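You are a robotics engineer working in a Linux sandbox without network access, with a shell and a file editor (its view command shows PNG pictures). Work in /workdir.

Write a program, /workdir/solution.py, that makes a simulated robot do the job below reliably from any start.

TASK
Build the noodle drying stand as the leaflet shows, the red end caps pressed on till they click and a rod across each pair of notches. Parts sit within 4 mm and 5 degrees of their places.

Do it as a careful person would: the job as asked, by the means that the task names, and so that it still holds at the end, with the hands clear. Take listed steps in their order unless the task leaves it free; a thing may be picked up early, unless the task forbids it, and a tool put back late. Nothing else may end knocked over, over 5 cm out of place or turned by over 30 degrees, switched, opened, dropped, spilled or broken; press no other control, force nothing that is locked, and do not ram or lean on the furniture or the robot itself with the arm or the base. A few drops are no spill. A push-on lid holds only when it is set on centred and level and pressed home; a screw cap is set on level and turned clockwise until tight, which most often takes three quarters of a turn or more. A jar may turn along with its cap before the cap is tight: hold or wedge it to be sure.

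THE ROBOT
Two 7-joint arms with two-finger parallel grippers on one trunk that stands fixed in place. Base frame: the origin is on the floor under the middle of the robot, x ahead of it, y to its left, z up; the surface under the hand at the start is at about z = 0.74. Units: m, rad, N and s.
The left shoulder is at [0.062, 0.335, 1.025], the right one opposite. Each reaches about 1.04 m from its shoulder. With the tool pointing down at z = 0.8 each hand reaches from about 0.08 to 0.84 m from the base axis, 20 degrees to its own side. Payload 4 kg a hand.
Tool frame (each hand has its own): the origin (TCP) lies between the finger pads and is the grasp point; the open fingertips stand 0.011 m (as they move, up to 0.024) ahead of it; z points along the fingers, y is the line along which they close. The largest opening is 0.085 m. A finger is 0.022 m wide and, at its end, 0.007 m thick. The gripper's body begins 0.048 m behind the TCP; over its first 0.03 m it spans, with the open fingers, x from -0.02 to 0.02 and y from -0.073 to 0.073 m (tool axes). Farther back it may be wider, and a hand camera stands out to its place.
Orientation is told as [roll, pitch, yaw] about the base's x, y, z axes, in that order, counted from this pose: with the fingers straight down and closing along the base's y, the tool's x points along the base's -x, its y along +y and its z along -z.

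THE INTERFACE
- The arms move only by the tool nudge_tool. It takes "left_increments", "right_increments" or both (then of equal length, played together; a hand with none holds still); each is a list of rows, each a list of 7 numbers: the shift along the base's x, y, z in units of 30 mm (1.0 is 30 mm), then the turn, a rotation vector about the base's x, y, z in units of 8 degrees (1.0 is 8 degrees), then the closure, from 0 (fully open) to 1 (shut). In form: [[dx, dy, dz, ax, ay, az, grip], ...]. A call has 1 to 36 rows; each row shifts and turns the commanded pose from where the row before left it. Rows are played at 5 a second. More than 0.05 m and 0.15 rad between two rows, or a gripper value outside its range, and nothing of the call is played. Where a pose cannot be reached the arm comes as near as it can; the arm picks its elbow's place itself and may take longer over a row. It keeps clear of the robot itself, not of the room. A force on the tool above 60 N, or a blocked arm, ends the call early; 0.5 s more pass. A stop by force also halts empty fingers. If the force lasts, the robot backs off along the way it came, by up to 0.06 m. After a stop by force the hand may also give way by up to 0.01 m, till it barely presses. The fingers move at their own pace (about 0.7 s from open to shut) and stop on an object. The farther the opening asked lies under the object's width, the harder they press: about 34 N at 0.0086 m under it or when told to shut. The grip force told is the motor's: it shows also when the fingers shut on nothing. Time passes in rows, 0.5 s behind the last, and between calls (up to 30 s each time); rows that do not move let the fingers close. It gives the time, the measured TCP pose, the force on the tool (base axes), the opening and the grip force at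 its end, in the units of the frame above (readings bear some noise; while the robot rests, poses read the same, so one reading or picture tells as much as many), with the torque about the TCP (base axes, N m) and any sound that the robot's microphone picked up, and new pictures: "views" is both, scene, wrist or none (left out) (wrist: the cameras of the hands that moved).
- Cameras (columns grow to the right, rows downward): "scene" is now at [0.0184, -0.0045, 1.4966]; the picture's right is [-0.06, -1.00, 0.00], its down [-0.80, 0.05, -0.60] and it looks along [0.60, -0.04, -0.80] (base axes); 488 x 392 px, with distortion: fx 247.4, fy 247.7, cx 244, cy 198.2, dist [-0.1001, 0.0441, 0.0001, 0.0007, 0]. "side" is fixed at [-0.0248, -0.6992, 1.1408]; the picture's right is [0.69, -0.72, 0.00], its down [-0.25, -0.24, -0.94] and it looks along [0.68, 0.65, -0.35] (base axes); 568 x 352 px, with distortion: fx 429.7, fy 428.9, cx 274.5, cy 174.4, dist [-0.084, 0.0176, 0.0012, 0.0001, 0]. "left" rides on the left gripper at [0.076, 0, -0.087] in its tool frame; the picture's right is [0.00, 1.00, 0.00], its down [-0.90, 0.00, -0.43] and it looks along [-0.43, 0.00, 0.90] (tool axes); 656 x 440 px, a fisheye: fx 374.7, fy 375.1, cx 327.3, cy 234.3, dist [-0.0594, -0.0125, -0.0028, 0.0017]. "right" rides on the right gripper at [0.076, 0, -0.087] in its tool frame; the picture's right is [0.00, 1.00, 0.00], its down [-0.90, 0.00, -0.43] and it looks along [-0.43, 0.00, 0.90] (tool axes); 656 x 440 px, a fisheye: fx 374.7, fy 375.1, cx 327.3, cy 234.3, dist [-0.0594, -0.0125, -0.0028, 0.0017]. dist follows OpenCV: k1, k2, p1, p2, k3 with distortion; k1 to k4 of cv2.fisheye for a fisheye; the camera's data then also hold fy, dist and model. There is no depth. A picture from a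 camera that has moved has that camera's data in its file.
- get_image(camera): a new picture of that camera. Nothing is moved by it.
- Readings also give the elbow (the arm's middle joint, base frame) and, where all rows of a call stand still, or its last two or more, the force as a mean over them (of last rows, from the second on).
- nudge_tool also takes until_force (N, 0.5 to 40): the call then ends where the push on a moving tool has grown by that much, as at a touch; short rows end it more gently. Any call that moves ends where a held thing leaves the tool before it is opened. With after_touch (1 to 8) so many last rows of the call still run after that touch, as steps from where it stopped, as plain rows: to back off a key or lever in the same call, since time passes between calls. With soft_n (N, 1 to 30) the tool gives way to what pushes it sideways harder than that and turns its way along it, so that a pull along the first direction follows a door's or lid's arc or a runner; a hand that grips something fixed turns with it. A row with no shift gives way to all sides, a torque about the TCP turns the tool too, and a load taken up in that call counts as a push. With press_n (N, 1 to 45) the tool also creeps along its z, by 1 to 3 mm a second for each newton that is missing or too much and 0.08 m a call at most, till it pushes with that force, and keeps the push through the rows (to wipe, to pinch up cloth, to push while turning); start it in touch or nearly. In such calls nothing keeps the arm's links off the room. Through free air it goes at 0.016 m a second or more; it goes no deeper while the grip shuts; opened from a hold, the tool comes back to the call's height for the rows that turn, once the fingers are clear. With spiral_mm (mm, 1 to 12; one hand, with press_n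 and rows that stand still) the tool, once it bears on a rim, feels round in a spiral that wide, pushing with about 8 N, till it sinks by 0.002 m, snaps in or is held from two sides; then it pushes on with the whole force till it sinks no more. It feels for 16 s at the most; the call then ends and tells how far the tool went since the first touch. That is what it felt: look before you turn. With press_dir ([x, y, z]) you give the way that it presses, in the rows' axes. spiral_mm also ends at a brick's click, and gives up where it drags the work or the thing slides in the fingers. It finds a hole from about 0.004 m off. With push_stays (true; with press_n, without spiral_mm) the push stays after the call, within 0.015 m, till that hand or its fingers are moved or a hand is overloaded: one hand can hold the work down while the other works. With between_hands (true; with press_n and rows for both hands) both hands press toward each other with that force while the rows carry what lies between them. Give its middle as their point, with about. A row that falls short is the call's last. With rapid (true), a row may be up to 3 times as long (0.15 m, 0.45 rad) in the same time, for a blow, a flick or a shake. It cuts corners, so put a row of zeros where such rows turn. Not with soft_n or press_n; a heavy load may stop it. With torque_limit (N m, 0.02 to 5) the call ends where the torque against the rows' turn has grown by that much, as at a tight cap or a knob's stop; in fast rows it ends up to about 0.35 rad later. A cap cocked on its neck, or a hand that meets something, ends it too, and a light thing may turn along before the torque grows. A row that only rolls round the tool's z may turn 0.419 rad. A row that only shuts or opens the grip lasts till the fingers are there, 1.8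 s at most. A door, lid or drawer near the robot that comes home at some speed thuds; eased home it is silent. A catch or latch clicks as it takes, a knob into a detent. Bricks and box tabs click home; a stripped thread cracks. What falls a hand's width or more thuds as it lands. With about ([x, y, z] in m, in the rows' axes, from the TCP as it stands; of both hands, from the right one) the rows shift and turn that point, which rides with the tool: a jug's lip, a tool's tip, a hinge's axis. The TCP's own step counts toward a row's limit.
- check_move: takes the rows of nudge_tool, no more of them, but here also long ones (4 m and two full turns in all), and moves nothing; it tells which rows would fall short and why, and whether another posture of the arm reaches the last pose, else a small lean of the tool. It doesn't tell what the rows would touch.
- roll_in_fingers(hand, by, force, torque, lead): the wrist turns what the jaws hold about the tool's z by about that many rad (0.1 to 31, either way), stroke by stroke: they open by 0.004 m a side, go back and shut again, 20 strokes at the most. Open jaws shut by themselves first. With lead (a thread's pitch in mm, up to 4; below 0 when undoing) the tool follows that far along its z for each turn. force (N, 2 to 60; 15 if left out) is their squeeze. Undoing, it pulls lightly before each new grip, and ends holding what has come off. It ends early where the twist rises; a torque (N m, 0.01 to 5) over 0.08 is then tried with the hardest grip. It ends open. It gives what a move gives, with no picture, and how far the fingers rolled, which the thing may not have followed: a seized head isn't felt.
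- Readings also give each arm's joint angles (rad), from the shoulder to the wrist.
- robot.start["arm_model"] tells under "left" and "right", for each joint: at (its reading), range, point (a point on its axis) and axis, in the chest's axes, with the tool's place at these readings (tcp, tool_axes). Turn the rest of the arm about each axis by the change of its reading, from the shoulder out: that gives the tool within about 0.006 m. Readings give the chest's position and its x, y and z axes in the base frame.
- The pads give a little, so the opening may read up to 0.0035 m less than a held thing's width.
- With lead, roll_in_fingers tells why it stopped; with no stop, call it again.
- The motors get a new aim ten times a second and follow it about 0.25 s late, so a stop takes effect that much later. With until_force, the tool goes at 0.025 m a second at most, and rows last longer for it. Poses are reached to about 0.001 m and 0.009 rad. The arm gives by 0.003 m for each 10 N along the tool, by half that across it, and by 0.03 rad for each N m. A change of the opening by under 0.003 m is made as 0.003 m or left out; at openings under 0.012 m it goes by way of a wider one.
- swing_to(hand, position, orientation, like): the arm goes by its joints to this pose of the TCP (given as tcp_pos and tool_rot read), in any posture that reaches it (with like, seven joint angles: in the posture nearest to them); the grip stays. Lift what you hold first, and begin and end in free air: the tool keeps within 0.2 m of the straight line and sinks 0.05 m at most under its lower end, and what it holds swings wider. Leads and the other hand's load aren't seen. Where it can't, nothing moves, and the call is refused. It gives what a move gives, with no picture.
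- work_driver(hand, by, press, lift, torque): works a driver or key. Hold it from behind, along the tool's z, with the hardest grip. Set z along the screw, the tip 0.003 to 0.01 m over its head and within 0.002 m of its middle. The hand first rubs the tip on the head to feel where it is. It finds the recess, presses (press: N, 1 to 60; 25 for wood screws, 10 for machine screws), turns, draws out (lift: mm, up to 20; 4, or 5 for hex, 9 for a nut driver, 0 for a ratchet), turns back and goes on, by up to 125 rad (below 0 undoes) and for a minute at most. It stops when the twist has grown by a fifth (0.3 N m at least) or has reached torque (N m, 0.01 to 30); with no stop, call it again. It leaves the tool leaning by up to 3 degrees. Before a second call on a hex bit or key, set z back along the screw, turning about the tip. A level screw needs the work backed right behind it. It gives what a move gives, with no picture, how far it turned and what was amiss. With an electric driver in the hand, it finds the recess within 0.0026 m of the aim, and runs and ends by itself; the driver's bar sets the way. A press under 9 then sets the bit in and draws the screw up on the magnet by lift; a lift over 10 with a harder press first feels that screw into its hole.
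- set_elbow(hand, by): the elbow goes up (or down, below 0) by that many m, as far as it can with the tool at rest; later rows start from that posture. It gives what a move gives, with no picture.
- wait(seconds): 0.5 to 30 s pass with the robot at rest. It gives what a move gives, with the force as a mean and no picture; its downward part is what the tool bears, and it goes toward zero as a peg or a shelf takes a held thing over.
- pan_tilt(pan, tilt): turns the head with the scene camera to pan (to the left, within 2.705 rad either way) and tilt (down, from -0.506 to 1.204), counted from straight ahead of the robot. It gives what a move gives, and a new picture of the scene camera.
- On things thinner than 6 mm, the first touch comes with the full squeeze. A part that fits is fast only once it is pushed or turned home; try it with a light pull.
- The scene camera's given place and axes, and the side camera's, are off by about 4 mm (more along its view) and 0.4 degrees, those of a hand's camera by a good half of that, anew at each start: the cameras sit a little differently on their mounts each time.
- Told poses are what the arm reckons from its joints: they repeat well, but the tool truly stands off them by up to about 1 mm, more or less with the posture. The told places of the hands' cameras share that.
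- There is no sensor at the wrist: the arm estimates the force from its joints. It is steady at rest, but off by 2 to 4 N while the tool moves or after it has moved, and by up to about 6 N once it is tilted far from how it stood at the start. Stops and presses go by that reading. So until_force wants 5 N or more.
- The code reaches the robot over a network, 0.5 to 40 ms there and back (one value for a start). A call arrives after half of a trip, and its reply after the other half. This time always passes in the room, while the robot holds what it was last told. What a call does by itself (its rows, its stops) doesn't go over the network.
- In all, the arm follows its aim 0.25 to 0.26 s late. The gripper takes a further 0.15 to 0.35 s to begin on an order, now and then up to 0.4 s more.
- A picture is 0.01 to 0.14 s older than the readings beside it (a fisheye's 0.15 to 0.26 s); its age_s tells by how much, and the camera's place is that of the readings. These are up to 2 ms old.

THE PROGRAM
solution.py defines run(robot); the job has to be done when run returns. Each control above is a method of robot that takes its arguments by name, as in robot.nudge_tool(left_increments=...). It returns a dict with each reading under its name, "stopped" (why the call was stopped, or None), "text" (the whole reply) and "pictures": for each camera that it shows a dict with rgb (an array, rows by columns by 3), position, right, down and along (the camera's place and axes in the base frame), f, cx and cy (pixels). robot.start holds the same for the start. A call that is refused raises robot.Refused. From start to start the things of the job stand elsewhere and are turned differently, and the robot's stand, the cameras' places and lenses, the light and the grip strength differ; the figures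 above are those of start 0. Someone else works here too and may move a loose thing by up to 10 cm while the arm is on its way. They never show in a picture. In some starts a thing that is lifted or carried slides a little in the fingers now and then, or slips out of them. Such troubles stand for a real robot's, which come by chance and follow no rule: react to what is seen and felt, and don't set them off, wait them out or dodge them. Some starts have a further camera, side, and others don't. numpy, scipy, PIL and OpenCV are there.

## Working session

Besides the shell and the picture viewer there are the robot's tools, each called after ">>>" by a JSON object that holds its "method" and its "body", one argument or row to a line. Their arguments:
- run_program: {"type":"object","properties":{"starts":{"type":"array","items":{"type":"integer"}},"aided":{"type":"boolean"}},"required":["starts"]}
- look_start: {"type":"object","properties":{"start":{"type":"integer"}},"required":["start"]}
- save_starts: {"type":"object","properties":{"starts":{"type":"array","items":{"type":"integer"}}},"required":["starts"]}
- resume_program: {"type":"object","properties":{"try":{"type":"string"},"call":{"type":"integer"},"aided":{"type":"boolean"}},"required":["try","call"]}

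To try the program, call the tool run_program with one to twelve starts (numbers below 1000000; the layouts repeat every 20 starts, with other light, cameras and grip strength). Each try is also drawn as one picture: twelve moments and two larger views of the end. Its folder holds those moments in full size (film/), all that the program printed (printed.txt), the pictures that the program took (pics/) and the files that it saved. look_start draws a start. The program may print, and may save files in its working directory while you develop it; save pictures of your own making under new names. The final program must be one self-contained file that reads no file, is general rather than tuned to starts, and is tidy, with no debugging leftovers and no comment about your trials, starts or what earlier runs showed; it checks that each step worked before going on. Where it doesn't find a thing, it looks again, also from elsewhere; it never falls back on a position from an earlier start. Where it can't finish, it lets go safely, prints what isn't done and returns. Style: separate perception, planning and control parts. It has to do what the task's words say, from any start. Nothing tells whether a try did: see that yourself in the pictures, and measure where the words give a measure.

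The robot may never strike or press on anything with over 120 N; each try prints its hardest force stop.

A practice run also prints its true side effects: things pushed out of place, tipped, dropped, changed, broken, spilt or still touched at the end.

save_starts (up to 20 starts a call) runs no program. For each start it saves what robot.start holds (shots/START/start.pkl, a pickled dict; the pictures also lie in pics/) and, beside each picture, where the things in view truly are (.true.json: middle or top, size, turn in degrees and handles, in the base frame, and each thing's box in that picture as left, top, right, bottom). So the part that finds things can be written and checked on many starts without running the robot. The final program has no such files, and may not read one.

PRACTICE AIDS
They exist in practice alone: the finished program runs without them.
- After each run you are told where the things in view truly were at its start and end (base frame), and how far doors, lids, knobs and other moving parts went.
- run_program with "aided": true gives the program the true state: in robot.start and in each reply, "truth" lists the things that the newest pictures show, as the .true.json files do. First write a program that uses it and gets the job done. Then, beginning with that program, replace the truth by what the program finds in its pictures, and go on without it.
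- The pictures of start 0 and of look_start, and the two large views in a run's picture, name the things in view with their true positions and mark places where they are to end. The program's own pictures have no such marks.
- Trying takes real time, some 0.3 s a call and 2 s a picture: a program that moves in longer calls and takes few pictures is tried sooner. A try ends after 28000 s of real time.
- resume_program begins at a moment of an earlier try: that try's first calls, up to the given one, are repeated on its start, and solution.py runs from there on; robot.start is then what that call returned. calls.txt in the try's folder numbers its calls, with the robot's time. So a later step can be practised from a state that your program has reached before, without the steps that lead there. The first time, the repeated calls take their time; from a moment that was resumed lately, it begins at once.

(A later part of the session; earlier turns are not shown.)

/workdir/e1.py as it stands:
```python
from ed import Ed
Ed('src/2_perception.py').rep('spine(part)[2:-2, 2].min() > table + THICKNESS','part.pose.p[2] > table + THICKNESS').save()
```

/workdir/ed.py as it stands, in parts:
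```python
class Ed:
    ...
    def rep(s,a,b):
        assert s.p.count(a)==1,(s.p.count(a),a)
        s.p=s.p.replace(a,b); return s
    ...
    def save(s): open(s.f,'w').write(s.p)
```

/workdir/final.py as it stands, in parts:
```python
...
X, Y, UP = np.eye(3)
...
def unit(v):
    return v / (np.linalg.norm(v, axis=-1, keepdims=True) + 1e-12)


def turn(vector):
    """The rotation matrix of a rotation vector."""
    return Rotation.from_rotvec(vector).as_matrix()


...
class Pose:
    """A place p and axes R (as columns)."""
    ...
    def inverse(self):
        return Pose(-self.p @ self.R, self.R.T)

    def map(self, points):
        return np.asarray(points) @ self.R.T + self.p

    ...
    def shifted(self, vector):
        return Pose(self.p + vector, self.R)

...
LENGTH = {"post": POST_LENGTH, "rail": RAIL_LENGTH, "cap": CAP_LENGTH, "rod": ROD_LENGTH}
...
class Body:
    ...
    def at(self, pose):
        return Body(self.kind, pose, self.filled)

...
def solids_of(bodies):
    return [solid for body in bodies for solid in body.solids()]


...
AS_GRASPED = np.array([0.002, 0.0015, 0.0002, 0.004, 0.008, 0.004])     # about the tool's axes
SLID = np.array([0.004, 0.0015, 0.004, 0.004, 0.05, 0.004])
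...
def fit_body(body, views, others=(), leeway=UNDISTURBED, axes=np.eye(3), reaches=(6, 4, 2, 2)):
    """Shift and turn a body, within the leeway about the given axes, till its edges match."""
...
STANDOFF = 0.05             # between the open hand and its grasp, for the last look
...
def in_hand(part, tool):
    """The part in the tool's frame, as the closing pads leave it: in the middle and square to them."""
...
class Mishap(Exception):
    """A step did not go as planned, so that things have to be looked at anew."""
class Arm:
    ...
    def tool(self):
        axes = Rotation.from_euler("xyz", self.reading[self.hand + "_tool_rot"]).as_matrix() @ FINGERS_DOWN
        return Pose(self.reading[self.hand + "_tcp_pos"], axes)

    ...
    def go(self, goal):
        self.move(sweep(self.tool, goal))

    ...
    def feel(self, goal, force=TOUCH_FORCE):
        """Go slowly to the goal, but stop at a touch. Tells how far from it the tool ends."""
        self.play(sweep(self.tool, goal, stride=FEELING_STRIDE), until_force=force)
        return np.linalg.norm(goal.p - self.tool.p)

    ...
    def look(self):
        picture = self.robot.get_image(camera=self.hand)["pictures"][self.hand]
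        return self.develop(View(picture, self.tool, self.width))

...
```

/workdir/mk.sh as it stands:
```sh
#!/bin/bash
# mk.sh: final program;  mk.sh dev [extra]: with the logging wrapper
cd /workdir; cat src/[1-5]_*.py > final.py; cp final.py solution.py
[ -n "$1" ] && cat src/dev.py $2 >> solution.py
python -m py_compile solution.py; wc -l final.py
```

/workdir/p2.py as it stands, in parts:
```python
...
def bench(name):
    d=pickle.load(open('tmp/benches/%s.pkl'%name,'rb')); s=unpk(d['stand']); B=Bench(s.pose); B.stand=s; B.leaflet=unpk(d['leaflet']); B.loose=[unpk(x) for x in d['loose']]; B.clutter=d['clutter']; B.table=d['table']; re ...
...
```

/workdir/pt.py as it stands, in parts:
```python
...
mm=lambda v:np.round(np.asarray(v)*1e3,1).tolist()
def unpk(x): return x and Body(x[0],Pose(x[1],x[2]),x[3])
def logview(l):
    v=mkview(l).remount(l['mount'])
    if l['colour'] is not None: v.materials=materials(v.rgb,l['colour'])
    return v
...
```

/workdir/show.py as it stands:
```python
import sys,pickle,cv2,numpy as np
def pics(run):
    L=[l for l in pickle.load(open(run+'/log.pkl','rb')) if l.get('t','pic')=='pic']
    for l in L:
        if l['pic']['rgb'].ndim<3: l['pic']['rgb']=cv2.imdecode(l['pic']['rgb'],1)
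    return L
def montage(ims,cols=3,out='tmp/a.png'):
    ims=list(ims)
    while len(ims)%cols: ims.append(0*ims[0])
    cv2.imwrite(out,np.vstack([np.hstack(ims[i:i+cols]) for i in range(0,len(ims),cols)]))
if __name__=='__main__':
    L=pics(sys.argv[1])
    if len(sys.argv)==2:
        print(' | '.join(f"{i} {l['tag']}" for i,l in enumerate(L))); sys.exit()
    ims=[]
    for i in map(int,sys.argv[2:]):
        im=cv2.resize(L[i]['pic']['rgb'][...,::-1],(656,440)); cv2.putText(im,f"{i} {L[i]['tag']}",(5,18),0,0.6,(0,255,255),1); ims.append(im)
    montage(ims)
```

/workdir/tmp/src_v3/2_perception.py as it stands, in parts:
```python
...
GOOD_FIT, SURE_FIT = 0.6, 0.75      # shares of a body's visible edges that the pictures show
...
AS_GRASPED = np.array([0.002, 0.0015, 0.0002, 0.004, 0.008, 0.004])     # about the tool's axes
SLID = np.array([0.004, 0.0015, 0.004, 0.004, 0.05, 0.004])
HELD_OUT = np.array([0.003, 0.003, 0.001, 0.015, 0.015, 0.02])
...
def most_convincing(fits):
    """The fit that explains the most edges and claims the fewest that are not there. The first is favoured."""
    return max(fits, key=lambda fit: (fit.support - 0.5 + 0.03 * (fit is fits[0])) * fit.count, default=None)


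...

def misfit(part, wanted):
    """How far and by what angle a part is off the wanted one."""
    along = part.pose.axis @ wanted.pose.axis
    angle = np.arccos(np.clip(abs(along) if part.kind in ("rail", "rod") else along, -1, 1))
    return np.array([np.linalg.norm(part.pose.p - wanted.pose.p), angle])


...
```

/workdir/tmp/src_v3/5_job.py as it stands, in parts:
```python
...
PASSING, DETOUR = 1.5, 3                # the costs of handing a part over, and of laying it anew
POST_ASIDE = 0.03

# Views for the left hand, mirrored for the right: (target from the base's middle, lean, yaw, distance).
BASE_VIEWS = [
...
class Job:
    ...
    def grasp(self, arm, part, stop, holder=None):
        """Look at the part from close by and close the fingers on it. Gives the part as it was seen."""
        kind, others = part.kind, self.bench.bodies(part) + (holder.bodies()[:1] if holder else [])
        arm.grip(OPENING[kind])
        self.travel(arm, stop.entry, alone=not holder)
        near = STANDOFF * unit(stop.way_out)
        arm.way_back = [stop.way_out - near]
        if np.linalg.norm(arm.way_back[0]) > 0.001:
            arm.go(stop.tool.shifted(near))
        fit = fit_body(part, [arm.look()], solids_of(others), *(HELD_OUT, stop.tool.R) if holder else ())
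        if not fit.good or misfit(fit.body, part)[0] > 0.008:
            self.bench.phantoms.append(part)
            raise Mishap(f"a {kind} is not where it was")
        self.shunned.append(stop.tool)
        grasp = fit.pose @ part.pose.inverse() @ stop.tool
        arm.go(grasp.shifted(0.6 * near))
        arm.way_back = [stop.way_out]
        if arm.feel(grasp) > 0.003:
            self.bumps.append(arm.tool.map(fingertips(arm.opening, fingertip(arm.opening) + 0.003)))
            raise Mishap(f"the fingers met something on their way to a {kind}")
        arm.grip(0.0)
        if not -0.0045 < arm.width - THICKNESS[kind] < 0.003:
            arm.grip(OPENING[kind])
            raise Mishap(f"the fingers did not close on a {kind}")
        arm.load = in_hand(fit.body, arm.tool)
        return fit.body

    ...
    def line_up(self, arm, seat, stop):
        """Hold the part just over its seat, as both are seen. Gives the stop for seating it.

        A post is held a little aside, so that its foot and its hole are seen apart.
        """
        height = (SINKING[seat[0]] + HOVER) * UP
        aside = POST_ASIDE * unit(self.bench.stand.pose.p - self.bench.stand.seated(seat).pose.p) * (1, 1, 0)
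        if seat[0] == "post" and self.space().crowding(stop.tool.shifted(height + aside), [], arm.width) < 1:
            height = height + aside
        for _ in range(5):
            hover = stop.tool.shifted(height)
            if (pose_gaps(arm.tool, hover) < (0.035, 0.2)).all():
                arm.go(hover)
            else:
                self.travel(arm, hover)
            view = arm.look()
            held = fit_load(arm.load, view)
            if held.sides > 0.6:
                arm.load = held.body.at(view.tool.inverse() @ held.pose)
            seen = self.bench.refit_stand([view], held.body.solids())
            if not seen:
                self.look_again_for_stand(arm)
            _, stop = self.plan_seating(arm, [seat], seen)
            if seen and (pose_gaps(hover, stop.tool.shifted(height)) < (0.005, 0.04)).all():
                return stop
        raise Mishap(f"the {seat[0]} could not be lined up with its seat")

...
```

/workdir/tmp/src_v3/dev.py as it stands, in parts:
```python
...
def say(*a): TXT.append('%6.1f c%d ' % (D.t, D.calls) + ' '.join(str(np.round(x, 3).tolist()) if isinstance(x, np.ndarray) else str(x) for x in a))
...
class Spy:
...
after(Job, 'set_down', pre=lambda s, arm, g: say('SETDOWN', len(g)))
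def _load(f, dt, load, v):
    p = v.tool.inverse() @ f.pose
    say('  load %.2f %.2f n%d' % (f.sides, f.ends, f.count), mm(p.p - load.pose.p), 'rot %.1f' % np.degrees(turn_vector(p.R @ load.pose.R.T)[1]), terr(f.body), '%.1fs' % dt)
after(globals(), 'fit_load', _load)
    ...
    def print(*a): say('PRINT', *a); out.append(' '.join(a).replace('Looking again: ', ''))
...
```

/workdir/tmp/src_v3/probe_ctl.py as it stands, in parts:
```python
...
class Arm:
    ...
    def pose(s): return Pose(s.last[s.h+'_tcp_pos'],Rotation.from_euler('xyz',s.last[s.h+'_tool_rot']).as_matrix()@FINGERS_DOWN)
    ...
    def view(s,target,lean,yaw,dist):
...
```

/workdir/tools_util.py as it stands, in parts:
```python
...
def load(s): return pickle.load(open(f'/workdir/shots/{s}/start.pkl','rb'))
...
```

```bash
cd /workdir && cat > t12.py <<'E'
exec(open('pt.py').read())
import glob,collections
rng=np.random.default_rng(0)
def mk(SL,sure,margin=0.08):
    def fit_load(load, view):
        def fit(poses, leeway):
            bodies = [load.at(view.tool @ pose) for pose in poses]
            return max([fit_body(body, [view], (), leeway, view.tool.R, (8, 6, 4, 2)) for body in bodies],key=lambda f:f.support)
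        best = fit([load.pose], AS_GRASPED)
        slid = fit([load.pose.shifted(s*view.tool.R[2]) for s in (0,-0.005,-0.01,-0.015,0.005,0.01)], SL)
        if slid.support > best.support + margin: best=slid
        if not best.good:
            steps, grip = (0, 0.007, -0.007, 0.014, -0.014), 0.012 * UP
            slid = fit([Pose(grip + (x, 0, z), turn(swing * Y)) @ load.pose.shifted(-grip)
                        for x, z, swing in itertools.product(steps, steps, (0, 0.12, -0.12, 0.25, -0.25))], SL)
            if slid.support > max(best.support + 0.08,sure): best=slid
        return best
    return fit_load
S2=np.array([0.004, 0.0015, 0.004, 0.015, 0.05, 0.015])
S3=np.array([0.002, 0.0015, 0.003, 0.01, 0.02, 0.01])
V={'old':fit_load,'new':mk(SLID,.75),'newloose':mk(S2,0.75),'S3':mk(S3,0.75),'S3m5':mk(S3,0.75,0.05)}
kinds=sys.argv[1].split(',')
E=collections.defaultdict(list)
REAL={'023_start100':[24],'024_start521':[30],'024_start531':[37,45,49],'024_start533':[62],'023_start5':[245]}
for f in sorted(glob.glob('runs/02[34]_*')):
    L=pics(f); n=collections.Counter()
    for i,l in enumerate(L):
        if l['tag'].startswith('hover') and l['load'] and l['load'][0] in kinds and L[i-1]['tag']!=l['tag'] and not(f.endswith('523') and i==33):
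            b=unpk(l['load']); n[b.kind]+=1
            if i in REAL.get(f[5:],()):
                v=logview(l); print(f[5:],i,b.kind,end=': ')
                for name,fl in V.items():
                    r=fl(b,v); t=min((t['centre'] for t in l['truth']),key=lambda c:np.linalg.norm(r.pose.p-c)); print(name,'%.2f'%r.support,mm(r.pose.p-t),end=' | ')
                print(); continue
            if n[b.kind] not in ((1,4) if b.kind!='rail' else (1,2)): continue
            v=logview(l); ref=fit_body(b.at(v.tool@b.pose),[v],(),AS_GRASPED,v.tool.R,(8,6,4,2))
            pts=np.outer((-0.5,) if b.kind in('post','cap') else (-.4,.4),LENGTH[b.kind]*UP)
            for k in range(2):
                g=0.012*UP
                p=b.at(Pose(g+(k>0)*rng.uniform(0.003,0.012)*v.tool.R[2],turn((k>0)*rng.uniform(-.04,.04)*Y))@b.pose.shifted(-g))
                for name,fl in V.items():
                    r=fl(p,v); e=np.linalg.norm(r.pose.map(pts)-ref.pose.map(pts),axis=1).max()*1e3
                    E[b.kind,k>0,name].append((e,np.linalg.norm((r.pose.map(pts)-ref.pose.map(pts))[:,:2],axis=1).max()*1e3))
for k,e in sorted(E.items()): e,h=np.array(e).T; print(k,len(e),'med %.1f'%np.median(e),'>3mm',(e>3).sum(),'>6mm',(e>6).sum(),'| level >2mm',(h>2).sum(),'>4',(h>4).sum())
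E
(OMP_NUM_THREADS=1 python t12.py post,cap > tmp/o1 & OMP_NUM_THREADS=1 python t12.py rail,rod > tmp/o2; wait); cat tmp/o1 tmp/o2
```

```text
023_start100 24 post: old 0.80 [1.2, 1.0, 8.0] | new 0.94 [0.1, 0.5, 0.3] | newloose 0.94 [0.1, 0.5, 0.3] | S3 0.94 [0.1, 0.5, 0.3] | S3m5 0.94 [0.1, 0.5, 0.3] | 
024_start521 30 post: old 0.79 [-0.2, 0.5, 8.7] | new 0.79 [-0.2, 0.5, 8.7] | newloose 0.79 [-0.2, 0.5, 8.7] | S3 0.79 [-0.2, 0.5, 8.7] | S3m5 0.79 [-0.2, 0.5, 8.7] | 
024_start531 37 post: old 0.71 [4.5, 1.4, -18.7] | new 0.66 [3.1, 0.9, 9.9] | newloose 0.62 [3.1, 0.7, 13.5] | S3 0.62 [1.0, 0.0, 5.7] | S3m5 0.62 [1.0, 0.0, 5.7] | 
('cap', False, 'S3') 34 med 0.0 >3mm 0 >6mm 0 | level >2mm 0 >4 0
('cap', False, 'S3m5') 34 med 0.0 >3mm 0 >6mm 0 | level >2mm 0 >4 0
('cap', False, 'new') 34 med 0.0 >3mm 0 >6mm 0 | level >2mm 2 >4 0
('cap', False, 'newloose') 34 med 0.0 >3mm 0 >6mm 0 | level >2mm 2 >4 0
('cap', False, 'old') 34 med 0.0 >3mm 0 >6mm 0 | level >2mm 2 >4 0
('cap', True, 'S3') 34 med 0.7 >3mm 1 >6mm 0 | level >2mm 3 >4 0
('cap', True, 'S3m5') 34 med 0.7 >3mm 1 >6mm 0 | level >2mm 3 >4 0
('cap', True, 'new') 34 med 0.9 >3mm 1 >6mm 0 | level >2mm 4 >4 0
('cap', True, 'newloose') 34 med 1.0 >3mm 1 >6mm 0 | level >2mm 3 >4 0
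('cap', True, 'old') 34 med 1.8 >3mm 11 >6mm 1 | level >2mm 8 >4 3
('post', False, 'S3') 34 med 0.0 >3mm 0 >6mm 0 | level >2mm 0 >4 0
('post', False, 'S3m5') 34 med 0.0 >3mm 0 >6mm 0 | level >2mm 0 >4 0
('post', False, 'new') 34 med 0.0 >3mm 0 >6mm 0 | level >2mm 0 >4 0
('post', False, 'newloose') 34 med 0.0 >3mm 0 >6mm 0 | level >2mm 0 >4 0
('post', False, 'old') 34 med 0.0 >3mm 0 >6mm 0 | level >2mm 0 >4 0
('post', True, 'S3') 34 med 0.7 >3mm 8 >6mm 4 | level >2mm 3 >4 0
('post', True, 'S3m5') 34 med 0.5 >3mm 5 >6mm 3 | level >2mm 2 >4 0
('post', True, 'new') 34 med 0.5 >3mm 6 >6mm 3 | level >2mm 2 >4 0
('post', True, 'newloose') 34 med 0.6 >3mm 7 >6mm 3 | level >2mm 2 >4 0
('post', True, 'old') 34 med 6.3 >3mm 29 >6mm 19 | level >2mm 12 >4 2
023_start5 245 rod: old 0.76 [-2.4, -1.0, -1.3] | new 0.76 [-2.3, -0.5, -0.5] | newloose 0.76 [-2.3, -0.5, -0.5] | S3 0.80 [-1.9, -0.7, -0.9] | S3m5 0.80 [-1.9, -0.7, -0.9] | 
024_start531 45 rail: old 0.83 [1.1, 0.2, -1.7] | new 0.81 [1.1, 0.2, -1.7] | newloose 0.81 [1.1, 0.2, -1.7] | S3 0.82 [1.1, 0.2, -1.7] | S3m5 0.82 [1.1, 0.2, -1.7] | 
024_start531 49 rail: old 0.87 [1.3, -0.1, -1.4] | new 0.87 [1.3, -0.0, -1.3] | newloose 0.87 [1.3, -0.0, -1.3] | S3 0.87 [1.3, -0.1, -1.4] | S3m5 0.87 [1.3, -0.1, -1.4] | 
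024_start533 62 rod: old 0.84 [-1.4, 0.1, -0.4] | new 0.84 [-1.4, 0.1, -0.4] | newloose 0.84 [-1.4, 0.1, -0.4] | S3 0.85 [-1.3, -0.3, -1.9] | S3m5 0.85 [-1.3, -0.3, -1.9] | 
('rail', False, 'S3') 33 med 0.0 >3mm 1 >6mm 0 | level >2mm 0 >4 0
('rail', False, 'S3m5') 33 med 0.0 >3mm 1 >6mm 0 | level >2mm 0 >4 0
('rail', False, 'new') 33 med 0.0 >3mm 1 >6mm 0 | level >2mm 0 >4 0
('rail', False, 'newloose') 33 med 0.0 >3mm 1 >6mm 0 | level >2mm 0 >4 0
('rail', False, 'old') 33 med 0.0 >3mm 0 >6mm 0 | level >2mm 0 >4 0
('rail', True, 'S3') 33 med 2.2 >3mm 4 >6mm 1 | level >2mm 0 >4 0
('rail', True, 'S3m5') 33 med 2.2 >3mm 4 >6mm 1 | level >2mm 0 >4 0
('rail', True, 'new') 33 med 2.6 >3mm 7 >6mm 1 | level >2mm 0 >4 0
('rail', True, 'newloose') 33 med 2.4 >3mm 7 >6mm 1 | level >2mm 0 >4 0
('rail', True, 'old') 33 med 2.6 >3mm 9 >6mm 0 | level >2mm 4 >4 0
('rod', False, 'S3') 33 med 0.0 >3mm 0 >6mm 0 | level >2mm 0 >4 0
('rod', False, 'S3m5') 33 med 0.0 >3mm 0 >6mm 0 | level >2mm 0 >4 0
('rod', False, 'new') 33 med 0.0 >3mm 0 >6mm 0 | level >2mm 0 >4 0
('rod', False, 'newloose') 33 med 0.0 >3mm 0 >6mm 0 | level >2mm 0 >4 0
('rod', False, 'old') 33 med 0.0 >3mm 0 >6mm 0 | level >2mm 0 >4 0
('rod', True, 'S3') 33 med 2.8 >3mm 14 >6mm 7 | level >2mm 9 >4 3
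('rod', True, 'S3m5') 33 med 2.8 >3mm 14 >6mm 7 | level >2mm 9 >4 3
('rod', True, 'new') 33 med 1.9 >3mm 12 >6mm 8 | level >2mm 7 >4 5
('rod', True, 'newloose') 33 med 2.0 >3mm 14 >6mm 6 | level >2mm 7 >4 3
('rod', True, 'old') 33 med 10.6 >3mm 29 >6mm 20 | level >2mm 19 >4 14
```

```bash
cd /workdir && python - <<'E'
s=open('t12.py').read()
a=s.index('def mk('); b=s.index('kinds=')
s=s[:a]+'''def mk(SL,sure,margin,pen):
    def fit_load(load, view):
        def merit(f): return f.support-pen*np.linalg.norm((f.pose.p-view.tool.map(load.pose.p))[:2])
        def fit(poses, leeway):
            bodies = [load.at(view.tool @ pose) for pose in poses]
            return [fit_body(body, [view], (), leeway, view.tool.R, (8, 6, 4, 2)) for body in bodies]
        best = fit([load.pose], AS_GRASPED)[0]
        slid = max(fit([load.pose.shifted(s*view.tool.R[2]) for s in np.arange(-0.015,0.01,0.003)], SL),key=merit)
        if merit(slid) > merit(best) + margin: best=slid
        return best
    return fit_load
S3=np.array([0.002, 0.0015, 0.003, 0.01, 0.02, 0.01])
S4=np.array([0.001, 0.0015, 0.003, 0.01, 0.02, 0.01])
S5=np.array([0.0005, 0.0015, 0.003, 0.01, 0.03, 0.01])
V={'a':mk(S3,0.75,0.06,0),'b':mk(S3,0.75,0.06,20),'c':mk(S4,0.75,0.06,20),'d':mk(S5,0.75,0.06,20)}
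'''+s[b:]
open('t13.py','w').write(s)
E
(OMP_NUM_THREADS=1 python t13.py post,cap > tmp/o1 & OMP_NUM_THREADS=1 python t13.py rail,rod > tmp/o2; wait); cat tmp/o1 tmp/o2
```

```text
023_start100 24 post: a 0.94 [0.1, 0.5, 0.3] | b 0.94 [0.1, 0.5, 0.3] | c 0.94 [0.1, 0.5, 0.3] | d 0.93 [-0.0, 0.5, 0.2] | 
024_start521 30 post: a 0.79 [-0.2, 0.5, 8.7] | b 0.79 [-0.2, 0.5, 8.7] | c 0.79 [-0.2, 0.5, 8.7] | d 0.79 [-0.2, 0.5, 8.7] | 
024_start531 37 post: a 0.65 [1.8, 0.2, 7.5] | b 0.65 [1.8, 0.2, 7.5] | c 0.62 [0.2, -0.4, 4.8] | d 0.63 [-0.4, -0.7, 3.9] | 
('cap', False, 'a') 34 med 0.0 >3mm 0 >6mm 0 | level >2mm 1 >4 0
('cap', False, 'b') 34 med 0.0 >3mm 0 >6mm 0 | level >2mm 0 >4 0
('cap', False, 'c') 34 med 0.0 >3mm 0 >6mm 0 | level >2mm 0 >4 0
('cap', False, 'd') 34 med 0.0 >3mm 0 >6mm 0 | level >2mm 0 >4 0
('cap', True, 'a') 34 med 1.1 >3mm 1 >6mm 0 | level >2mm 3 >4 0
('cap', True, 'b') 34 med 0.8 >3mm 1 >6mm 0 | level >2mm 2 >4 0
('cap', True, 'c') 34 med 0.8 >3mm 1 >6mm 0 | level >2mm 1 >4 0
('cap', True, 'd') 34 med 0.8 >3mm 2 >6mm 0 | level >2mm 2 >4 0
('post', False, 'a') 34 med 0.0 >3mm 0 >6mm 0 | level >2mm 0 >4 0
('post', False, 'b') 34 med 0.0 >3mm 0 >6mm 0 | level >2mm 0 >4 0
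('post', False, 'c') 34 med 0.0 >3mm 0 >6mm 0 | level >2mm 0 >4 0
('post', False, 'd') 34 med 0.0 >3mm 0 >6mm 0 | level >2mm 0 >4 0
('post', True, 'a') 34 med 0.4 >3mm 2 >6mm 0 | level >2mm 0 >4 0
('post', True, 'b') 34 med 0.5 >3mm 2 >6mm 0 | level >2mm 0 >4 0
('post', True, 'c') 34 med 0.5 >3mm 3 >6mm 1 | level >2mm 0 >4 0
('post', True, 'd') 34 med 1.1 >3mm 4 >6mm 2 | level >2mm 2 >4 1
023_start5 245 rod: a 0.79 [-1.4, 0.1, 0.3] | b 0.78 [-0.8, 1.2, 2.2] | c 0.76 [-0.6, 1.5, 2.5] | d 0.78 [-0.4, 1.3, 2.2] | 
024_start531 45 rail: a 0.83 [1.1, 0.2, -1.7] | b 0.83 [1.1, 0.2, -1.6] | c 0.83 [1.1, 0.2, -1.6] | d 0.83 [1.1, 0.3, -1.5] | 
024_start531 49 rail: a 0.87 [1.3, -0.1, -1.4] | b 0.87 [1.3, -0.1, -1.4] | c 0.87 [1.3, -0.1, -1.4] | d 0.87 [1.3, -0.1, -1.4] | 
024_start533 62 rod: a 0.84 [-1.3, -0.3, -2.1] | b 0.84 [-1.3, 0.1, -0.6] | c 0.84 [-1.3, 0.1, -0.6] | d 0.85 [-1.3, 0.1, -0.7] | 
('rail', False, 'a') 33 med 0.0 >3mm 1 >6mm 0 | level >2mm 0 >4 0
('rail', False, 'b') 33 med 0.0 >3mm 1 >6mm 0 | level >2mm 0 >4 0
('rail', False, 'c') 33 med 0.0 >3mm 1 >6mm 0 | level >2mm 0 >4 0
('rail', False, 'd') 33 med 0.0 >3mm 1 >6mm 0 | level >2mm 0 >4 0
('rail', True, 'a') 33 med 2.5 >3mm 6 >6mm 1 | level >2mm 0 >4 0
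('rail', True, 'b') 33 med 2.4 >3mm 5 >6mm 1 | level >2mm 0 >4 0
('rail', True, 'c') 33 med 2.4 >3mm 6 >6mm 0 | level >2mm 0 >4 0
('rail', True, 'd') 33 med 2.4 >3mm 2 >6mm 0 | level >2mm 0 >4 0
('rod', False, 'a') 33 med 0.0 >3mm 0 >6mm 0 | level >2mm 0 >4 0
('rod', False, 'b') 33 med 0.0 >3mm 0 >6mm 0 | level >2mm 0 >4 0
('rod', False, 'c') 33 med 0.0 >3mm 0 >6mm 0 | level >2mm 0 >4 0
('rod', False, 'd') 33 med 0.0 >3mm 0 >6mm 0 | level >2mm 0 >4 0
('rod', True, 'a') 33 med 2.8 >3mm 14 >6mm 5 | level >2mm 7 >4 2
('rod', True, 'b') 33 med 2.6 >3mm 9 >6mm 2 | level >2mm 3 >4 0
('rod', True, 'c') 33 med 2.3 >3mm 10 >6mm 2 | level >2mm 4 >4 0
('rod', True, 'd') 33 med 2.5 >3mm 12 >6mm 3 | level >2mm 3 >4 0
```

```bash
cd /workdir && cp -r src tmp/src_v4 && cat ed.py && python - <<'E'
from ed import Ed
e=Ed('src/2_perception.py')
e.rep("SLID = np.array([0.004, 0.0015, 0.004, 0.004, 0.05, 0.004])","SAGGED = np.array([0.002, 0.0015, 0.003, 0.01, 0.02, 0.01])\nSLID = np.array([0.004, 0.0015, 0.004, 0.01, 0.05, 0.01])")
s=open('src/2_perception.py').read()
e.save()
s=open('src/2_perception.py').read()
a=s.index('def fit_load('); b=s.index('def misfit(')
s=s[:a]+'''def fit_load(load, view):
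    """The held part's fit in the room's frame. It may have sagged, slid or swung between the pads.

    Gives None for a rail or a rod of which it is unclear where along its length it is held.
    """
    def fits(poses, leeway):
        return [fit_body(load.at(view.tool @ pose), [view], (), leeway, view.tool.R, (8, 6, 4, 2)) for pose in poses]

    def merit(fit):
        return fit.support - 20 * np.linalg.norm((fit.pose.p - view.tool.map(load.pose.p))[:2])

    sags = [load.pose.shifted(rise * view.tool.R[2]) for rise in np.arange(-0.015, 0.01, 0.003)]
    best, sagged = fits([load.pose], AS_GRASPED)[0], max(fits(sags, SAGGED), key=merit)
    if merit(sagged) > merit(best) + 0.06:
        best = sagged
    if best.good:
        return best
    steps, grip = (0, 0.007, -0.007, 0.014, -0.014), 0.012 * UP
    slides = [Pose(grip + (x, 0, z), turn(swing * Y)) @ load.pose.shifted(-grip)
              for x, z, swing in itertools.product(steps, steps, (0, 0.12, -0.12, 0.25, -0.25))]
    slid = most_convincing(fits(slides, SLID))
    if slid.support > max(best.support + 0.08, SURE_FIT):
        best = slid
    if load.kind in ("rail", "rod"):
        elsewhere = [load.pose.shifted(s * way * load.pose.axis) for s in np.arange(0.028, 0.1, 0.007) for way in (1, -1)]
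        if best.ends < 0.4 or most_convincing(fits(elsewhere, SLID)).support > best.support + 0.08:
            return None
    return best


'''+s[b:]
open('src/2_perception.py','w').write(s)
e=Ed('src/5_job.py')
e.rep('''            if held.sides > 0.6:
''','''            if held is None:
                raise Mishap(f"a {seat[0]} is not held as it was grasped")
            if held.sides > 0.6:
''')
s=open('src/5_job.py').read(); e.save(); s=open('src/5_job.py').read()
a=s.index('        near = STANDOFF * unit(stop.way_out)'); b=s.index('        if arm.feel(grasp) > 0.003:')
s=s[:a]+'''        seen, grasp = part, stop.tool
        for distance, tolerance in APPROACH:
            near = distance * unit(stop.way_out)
            arm.way_back = [stop.way_out - near]
            if np.linalg.norm(arm.way_back[0]) > 0.001:
                arm.go(grasp.shifted(near))
            fit = fit_body(seen, [arm.look()], solids_of(others), *(HELD_OUT, stop.tool.R) if holder else ())
            if not fit.good or misfit(fit.body, seen)[0] > tolerance:
                self.bench.phantoms.append(part)
                raise Mishap(f"a {kind} is not where it was")
            seen, grasp = fit.body, fit.pose @ part.pose.inverse() @ stop.tool
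        self.shunned.append(stop.tool)
        arm.way_back = [stop.way_out]
'''+s[b:]
s=s.replace('''        arm.load = in_hand(fit.body, arm.tool)
        return fit.body''','''        arm.load = in_hand(seen, arm.tool)
        return seen''')
s=s.replace('"""Look at the part from close by and close the fingers on it. Gives the part as it was seen."""','"""Close in on the part by sight and shut the fingers on it. Gives the part as it was seen."""')
s=s.replace('POST_ASIDE = 0.03\n','POST_ASIDE = 0.03\nAPPROACH = ((STANDOFF, 0.008), (0.03, 0.004))       # looks before a grasp: how far off, and the shift they put up with\n')
open('src/5_job.py','w').write(s)
e=Ed('src/dev.py'); e.rep("def _load(f, dt, load, v):\n","def _load(f, dt, load, v):\n    if f is None: return say('  load UNCLEAR')\n"); e.save()
E
./mk.sh dev; python - <<'E'
import os; os.chdir('/workdir')
exec(open('pt.py').read())
for r,i in (('024_start523',33),('024_start531',37)):
    l=pics('runs/'+r)[i]; f=fit_load(unpk(l['load']),logview(l)); print(f and (f.sides,f.ends,mm(f.pose.p)))
E
```

```text
class Ed:
    def __init__(s,f): s.f=f; s.p=open(f).read()
    def rep(s,a,b):
        assert s.p.count(a)==1,(s.p.count(a),a)
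        s.p=s.p.replace(a,b); return s
    def between(s,a,b,new):
        assert s.p.count(a)==1,(s.p.count(a),a)
        i=s.p.index(a); j=s.p.index(b,i) if b else len(s.p); s.p=s.p[:i]+new+s.p[j:]; return s
    def save(s): open(s.f,'w').write(s.p)
2283 final.py
None
(np.float64(0.6153846153846154), np.float64(0.7068965517241379), [487.8, -29.8, 880.5])
```

```bash
cd /workdir && cat e2.py; cat p4.py; cat p2.py; ls tmp/benches tmp/sets; python show.py runs/024_start523 49 50 51 52 53 54
```

```text
exec(open('d2.py').read().split("if __name__=='__main__':\n    for name")[0])
for name,run,rng in (('f5a','023_start5',range(51,61)),('f5b','023_start5',range(70,80)),('f5c','023_start5',range(91,115)),('f5d','023_start5',range(125,135)),('f5e','023_start5',range(208,218)),('f5f','023_start5',range(219,229)),('f14a','023_start14',[*range(5,10),*range(15,34)])):
    L=pics('runs/'+run); store(name,[L[i] for i in rng],L)
L=pics('runs/023_start5'); ims=[]
def crop(l,p,b=None):
    v=logview(l); c=v.project(np.array(p)); 
    if not v.in_frame(c): return
    im=draw(v,[b] if b else [],(),4,False); x,y=(c*4).astype(int); im=cv2.copyMakeBorder(im,160,160,160,160,0); ims.append(im[y:y+320,x:x+320])
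for i in range(51,61): crop(L[i],(0.632,-0.24,0.751))
for i in (135,146,207): 
    b=Body('cap',Pose((0.603,-0.249,0.751),axes_along(-UP))); f=fit_body(b,[logview(L[i])]); crop(L[i],b.pose.p,f.body)
montage(ims,5)
# offline planning for each fallen part: p4.py x names...
__name__='lib'; exec(open('t7.py').read()); exec(open('p2.py').read().split("import pickle\n")[1]); import pickle,re,tools_util
def job(name):
    lay=int(re.search(r'\d+',name).group())%20; rb=R(); rb.start=load(lay); J=Job(rb); J.bench=bench(name); J.keep_high=False
    pts=[tbody(t) for t in tools_util.truth(lay) if t['name'] in KIND]
    J.bench.area=Delaunay(np.vstack([p.pose.map(part_points(p.kind))[::7,:2] for p in pts]+[J.bench.leaflet.pose.map(np.outer(both(LEAFLET_WIDTH), Y))[:, :2]]))
    for a in J.arms: unw(a)
    return J,pts
class Done(Exception): pass
def emulate(J,part,seat,out):
    box=[part]
    def pick(arm,p,stop):
        op=OPENING[p.kind]; c=J.space(p).crowding(stop.tool,stop.shifts(),op); loc=p.pose.unmap(stop.tool.p)[2]
        out.append('pick %s z%.3f lean%.1f c%.1f+%.1f'%(arm.hand[0],loc,np.arccos(-stop.tool.axis[2]),stop.cost,c)); arm.opening=op
        J.travel(arm,stop.entry); arm.go(stop.tool); J.bench.loose.remove(p); arm.load=in_hand(p,arm.tool); arm.opening=0; J.origin=(p,stop); arm.shift(first_lift(p)+stop.way_out)
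    def place(arm,seats):
        seat,rel=J.plan_seating(arm,seats); c=J.space().crowding(rel.tool,rel.shifts(),OPENING[seat[0]]); J.travel(arm,rel.tool.shifted((SINKING[seat[0]]+HOVER)*UP))
        out.append('PLACE%d lean%.1f +%.1f s%.1f'%(seat[1],np.arccos(-rel.tool.axis[2]),c,mv.s)); raise Done
    def set_down(arm,goals):
        stop=easiest(arm.posture,releases(goals,arm.load),J.space(),OPENING[arm.load.kind])[1]
        if stop is None: out.append('NOPLACE'); raise Done
        J.travel(arm,stop.tool.shifted(0.035*UP)); P=stop.tool@arm.load.pose; k=arm.load.kind
        if k=='rail':
            Rs=[axes_along(P.axis*(1,1,0))@turn(q*np.pi/2*UP) for q in range(4)]; P=Pose((*P.p[:2],J.bench.table+0.0105),max(Rs,key=lambda R:R[:,0]@P.R[:,0]))
        box[0]=Body(k,P); J.bench.loose.append(box[0]); arm.load=None; arm.shift(stop.way_out); out.append('lay %s up%.1f lean%.1f'%(np.round(P.p[:2],2).tolist(),P.R[2,0] if k=='rail' else P.axis[2],np.arccos(-stop.tool.axis[2])))
    def press(force,shift=0):
        J.bench.loose.remove(box[0]); box[0]=box[0].at(box[0].pose.shifted(shift)); J.bench.loose.append(box[0]); out.append('drag %s'%np.round(shift[:2],2).tolist())
    def stock(*a):
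        for a in J.arms: unw(a); a.away=False
    def grasp(arm,p,stop,holder):
        s1=mv.s; arm.opening=OPENING[p.kind]; J.travel(arm,stop.entry,alone=False); arm.go(stop.tool); arm.load=in_hand(p,arm.tool); arm.opening=0
        out.append('pass %s s%.1f -> %s s%.1f z%.3f'%(np.round(holder.tool.axis,1).tolist(),s1,np.round(arm.tool.axis,1).tolist(),mv.s,p.pose.unmap(stop.tool.p)[2]))
    J.grasp=grasp
    J.pick,J.place,J.set_down,J.take_stock=pick,place,set_down,stock
    for a in J.arms: a.press=press; a.grip=lambda o,a=a:setattr(a,'opening',o); a.feel=lambda g,f=0,a=a:a.go(g)
    try:
        for _ in range(7):
            J.bench.is_in_the_way=lambda p:p is box[0]
            real=J.choose
            def choose(parts,g,b):
                if any(p is not box[0] for p in parts): raise Mishap('NONE')
                return Job.choose(J,parts,g,b)
            J.choose=choose; J.fill(seat)
        out.append('LOOP')
    except Done: pass
    except Mishap as m: out.append('FAIL '+str(m)[:20])
def cases(name):
    J,pts=job(name)
    for i,p in enumerate(J.bench.loose):
        if any(q.kind==p.kind and np.linalg.norm(q.pose.p-p.pose.p)<0.004 for q in pts): continue
        if p.kind=='post' and is_upright(p) or p.kind=='rod' and abs(p.pose.p[2]-0.758)<0.003: continue
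        yield i,p
def runcase(name,i):
    J,_=job(name); B=J.bench; p=B.loose[i]; K=list(SEATS); before=K[:K.index(p.kind)]
    for s in ORDER:
        if s[0] in before: B.stand=B.stand.including(s)
    B.loose=[q for q in B.loose if q.kind not in before]; seat=[s for s in ORDER if s[0]==p.kind and s not in B.stand.filled][0]
    out=[]; t=time.time(); emulate(J,p,seat,out); l=B.stand.pose.unmap(p.pose.p)
    print(name,i,p.kind,np.round(l,3).tolist(),'up%.1f'%(p.pose.R[2,0] if p.kind=='rail' else p.pose.axis[2]),'%.0fs'%(time.time()-t),' | '.join(out),flush=True)
if sys.argv[1]!='lib':
  for name in sys.argv[2:]:
    if ':' in name: runcase(name.split(':')[0],int(name.split(':')[1])); continue
    for i,p in cases(name): runcase(name,i)
exec(open('pt.py').read()); import pickle
def bench(name):
    d=pickle.load(open('tmp/benches/%s.pkl'%name,'rb')); s=unpk(d['stand']); B=Bench(s.pose); B.stand=s; B.leaflet=unpk(d['leaflet']); B.loose=[unpk(x) for x in d['loose']]; B.clutter=d['clutter']; B.table=d['table']; return B
def plan_img(B,extra=(),sc=600):
    im=np.zeros((int(0.65*sc),int(1.3*sc),3),np.uint8); px=lambda p:(np.c_[(0.7-p[:,1])*sc,(0.85-p[:,0])*sc]).astype(int)
    C=B.clutter[np.argsort(B.clutter[:,2])]; col=cv2.applyColorMap(np.clip((C[:,2]-B.table)/0.06*255,0,255).astype(np.uint8)[:,None],cv2.COLORMAP_JET)[:,0]
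    for q,c in zip(px(C),col): cv2.circle(im,tuple(map(int,q)),1,tuple(map(int,c)),-1)
    for b in [p for b in B.bodies() for p in b.pieces()]+list(extra):
        P=np.vstack([s.skin(0.005) for s in b.solids()]); h=cv2.convexHull(px(P).astype(np.int32)); cv2.polylines(im,[h],True,{'base':(200,200,200),'leaflet':(90,90,90),'cap':(80,80,255)}.get(b.kind,(255,255,255)),1)
    return im
if __name__=='__main__':
    ims=[]
    for n in sys.argv[1:]:
        im=plan_img(bench(n)); cv2.putText(im,n,(5,18),0,0.6,(0,255,255),1); ims.append(im)
    montage(ims,2)
tmp/benches:
d300a.pkl
d300b.pkl
d302a.pkl
d302b.pkl
d304a.pkl
d304b.pkl
d306a.pkl
d306b.pkl
d306c.pkl
d309a.pkl
d309b.pkl
d309c.pkl
d311a.pkl
d311b.pkl
d311c.pkl
d313a.pkl
d313b.pkl
d313c.pkl
d317a.pkl
d317b.pkl
n100_0.pkl
n100_2.pkl
n101_0.pkl
n103_0.pkl
n103_4.pkl
n105_0.pkl
n107_0.pkl
n109_0.pkl
n109_1.pkl
n6_14.pkl

tmp/sets:
d300a.pkl
d300b.pkl
d302a.pkl
d302b.pkl
d304a.pkl
d304b.pkl
d306a.pkl
d306b.pkl
d306c.pkl
d309a.pkl
d309b.pkl
d309c.pkl
d311a.pkl
d311b.pkl
d311c.pkl
d313a.pkl
d313b.pkl
d313c.pkl
d317a.pkl
d317b.pkl
e401a.pkl
e401b.pkl
e409a.pkl
e409b.pkl
e412a.pkl
e412b.pkl
f14a.pkl
f5a.pkl
f5b.pkl
f5c.pkl
f5d.pkl
f5e.pkl
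f5f.pkl
n100_0.pkl
n100_2.pkl
n101_0.pkl
n103_0.pkl
n103_4.pkl
n105_0.pkl
n107_0.pkl
n109_0.pkl
n109_1.pkl
n6_14.pkl
```

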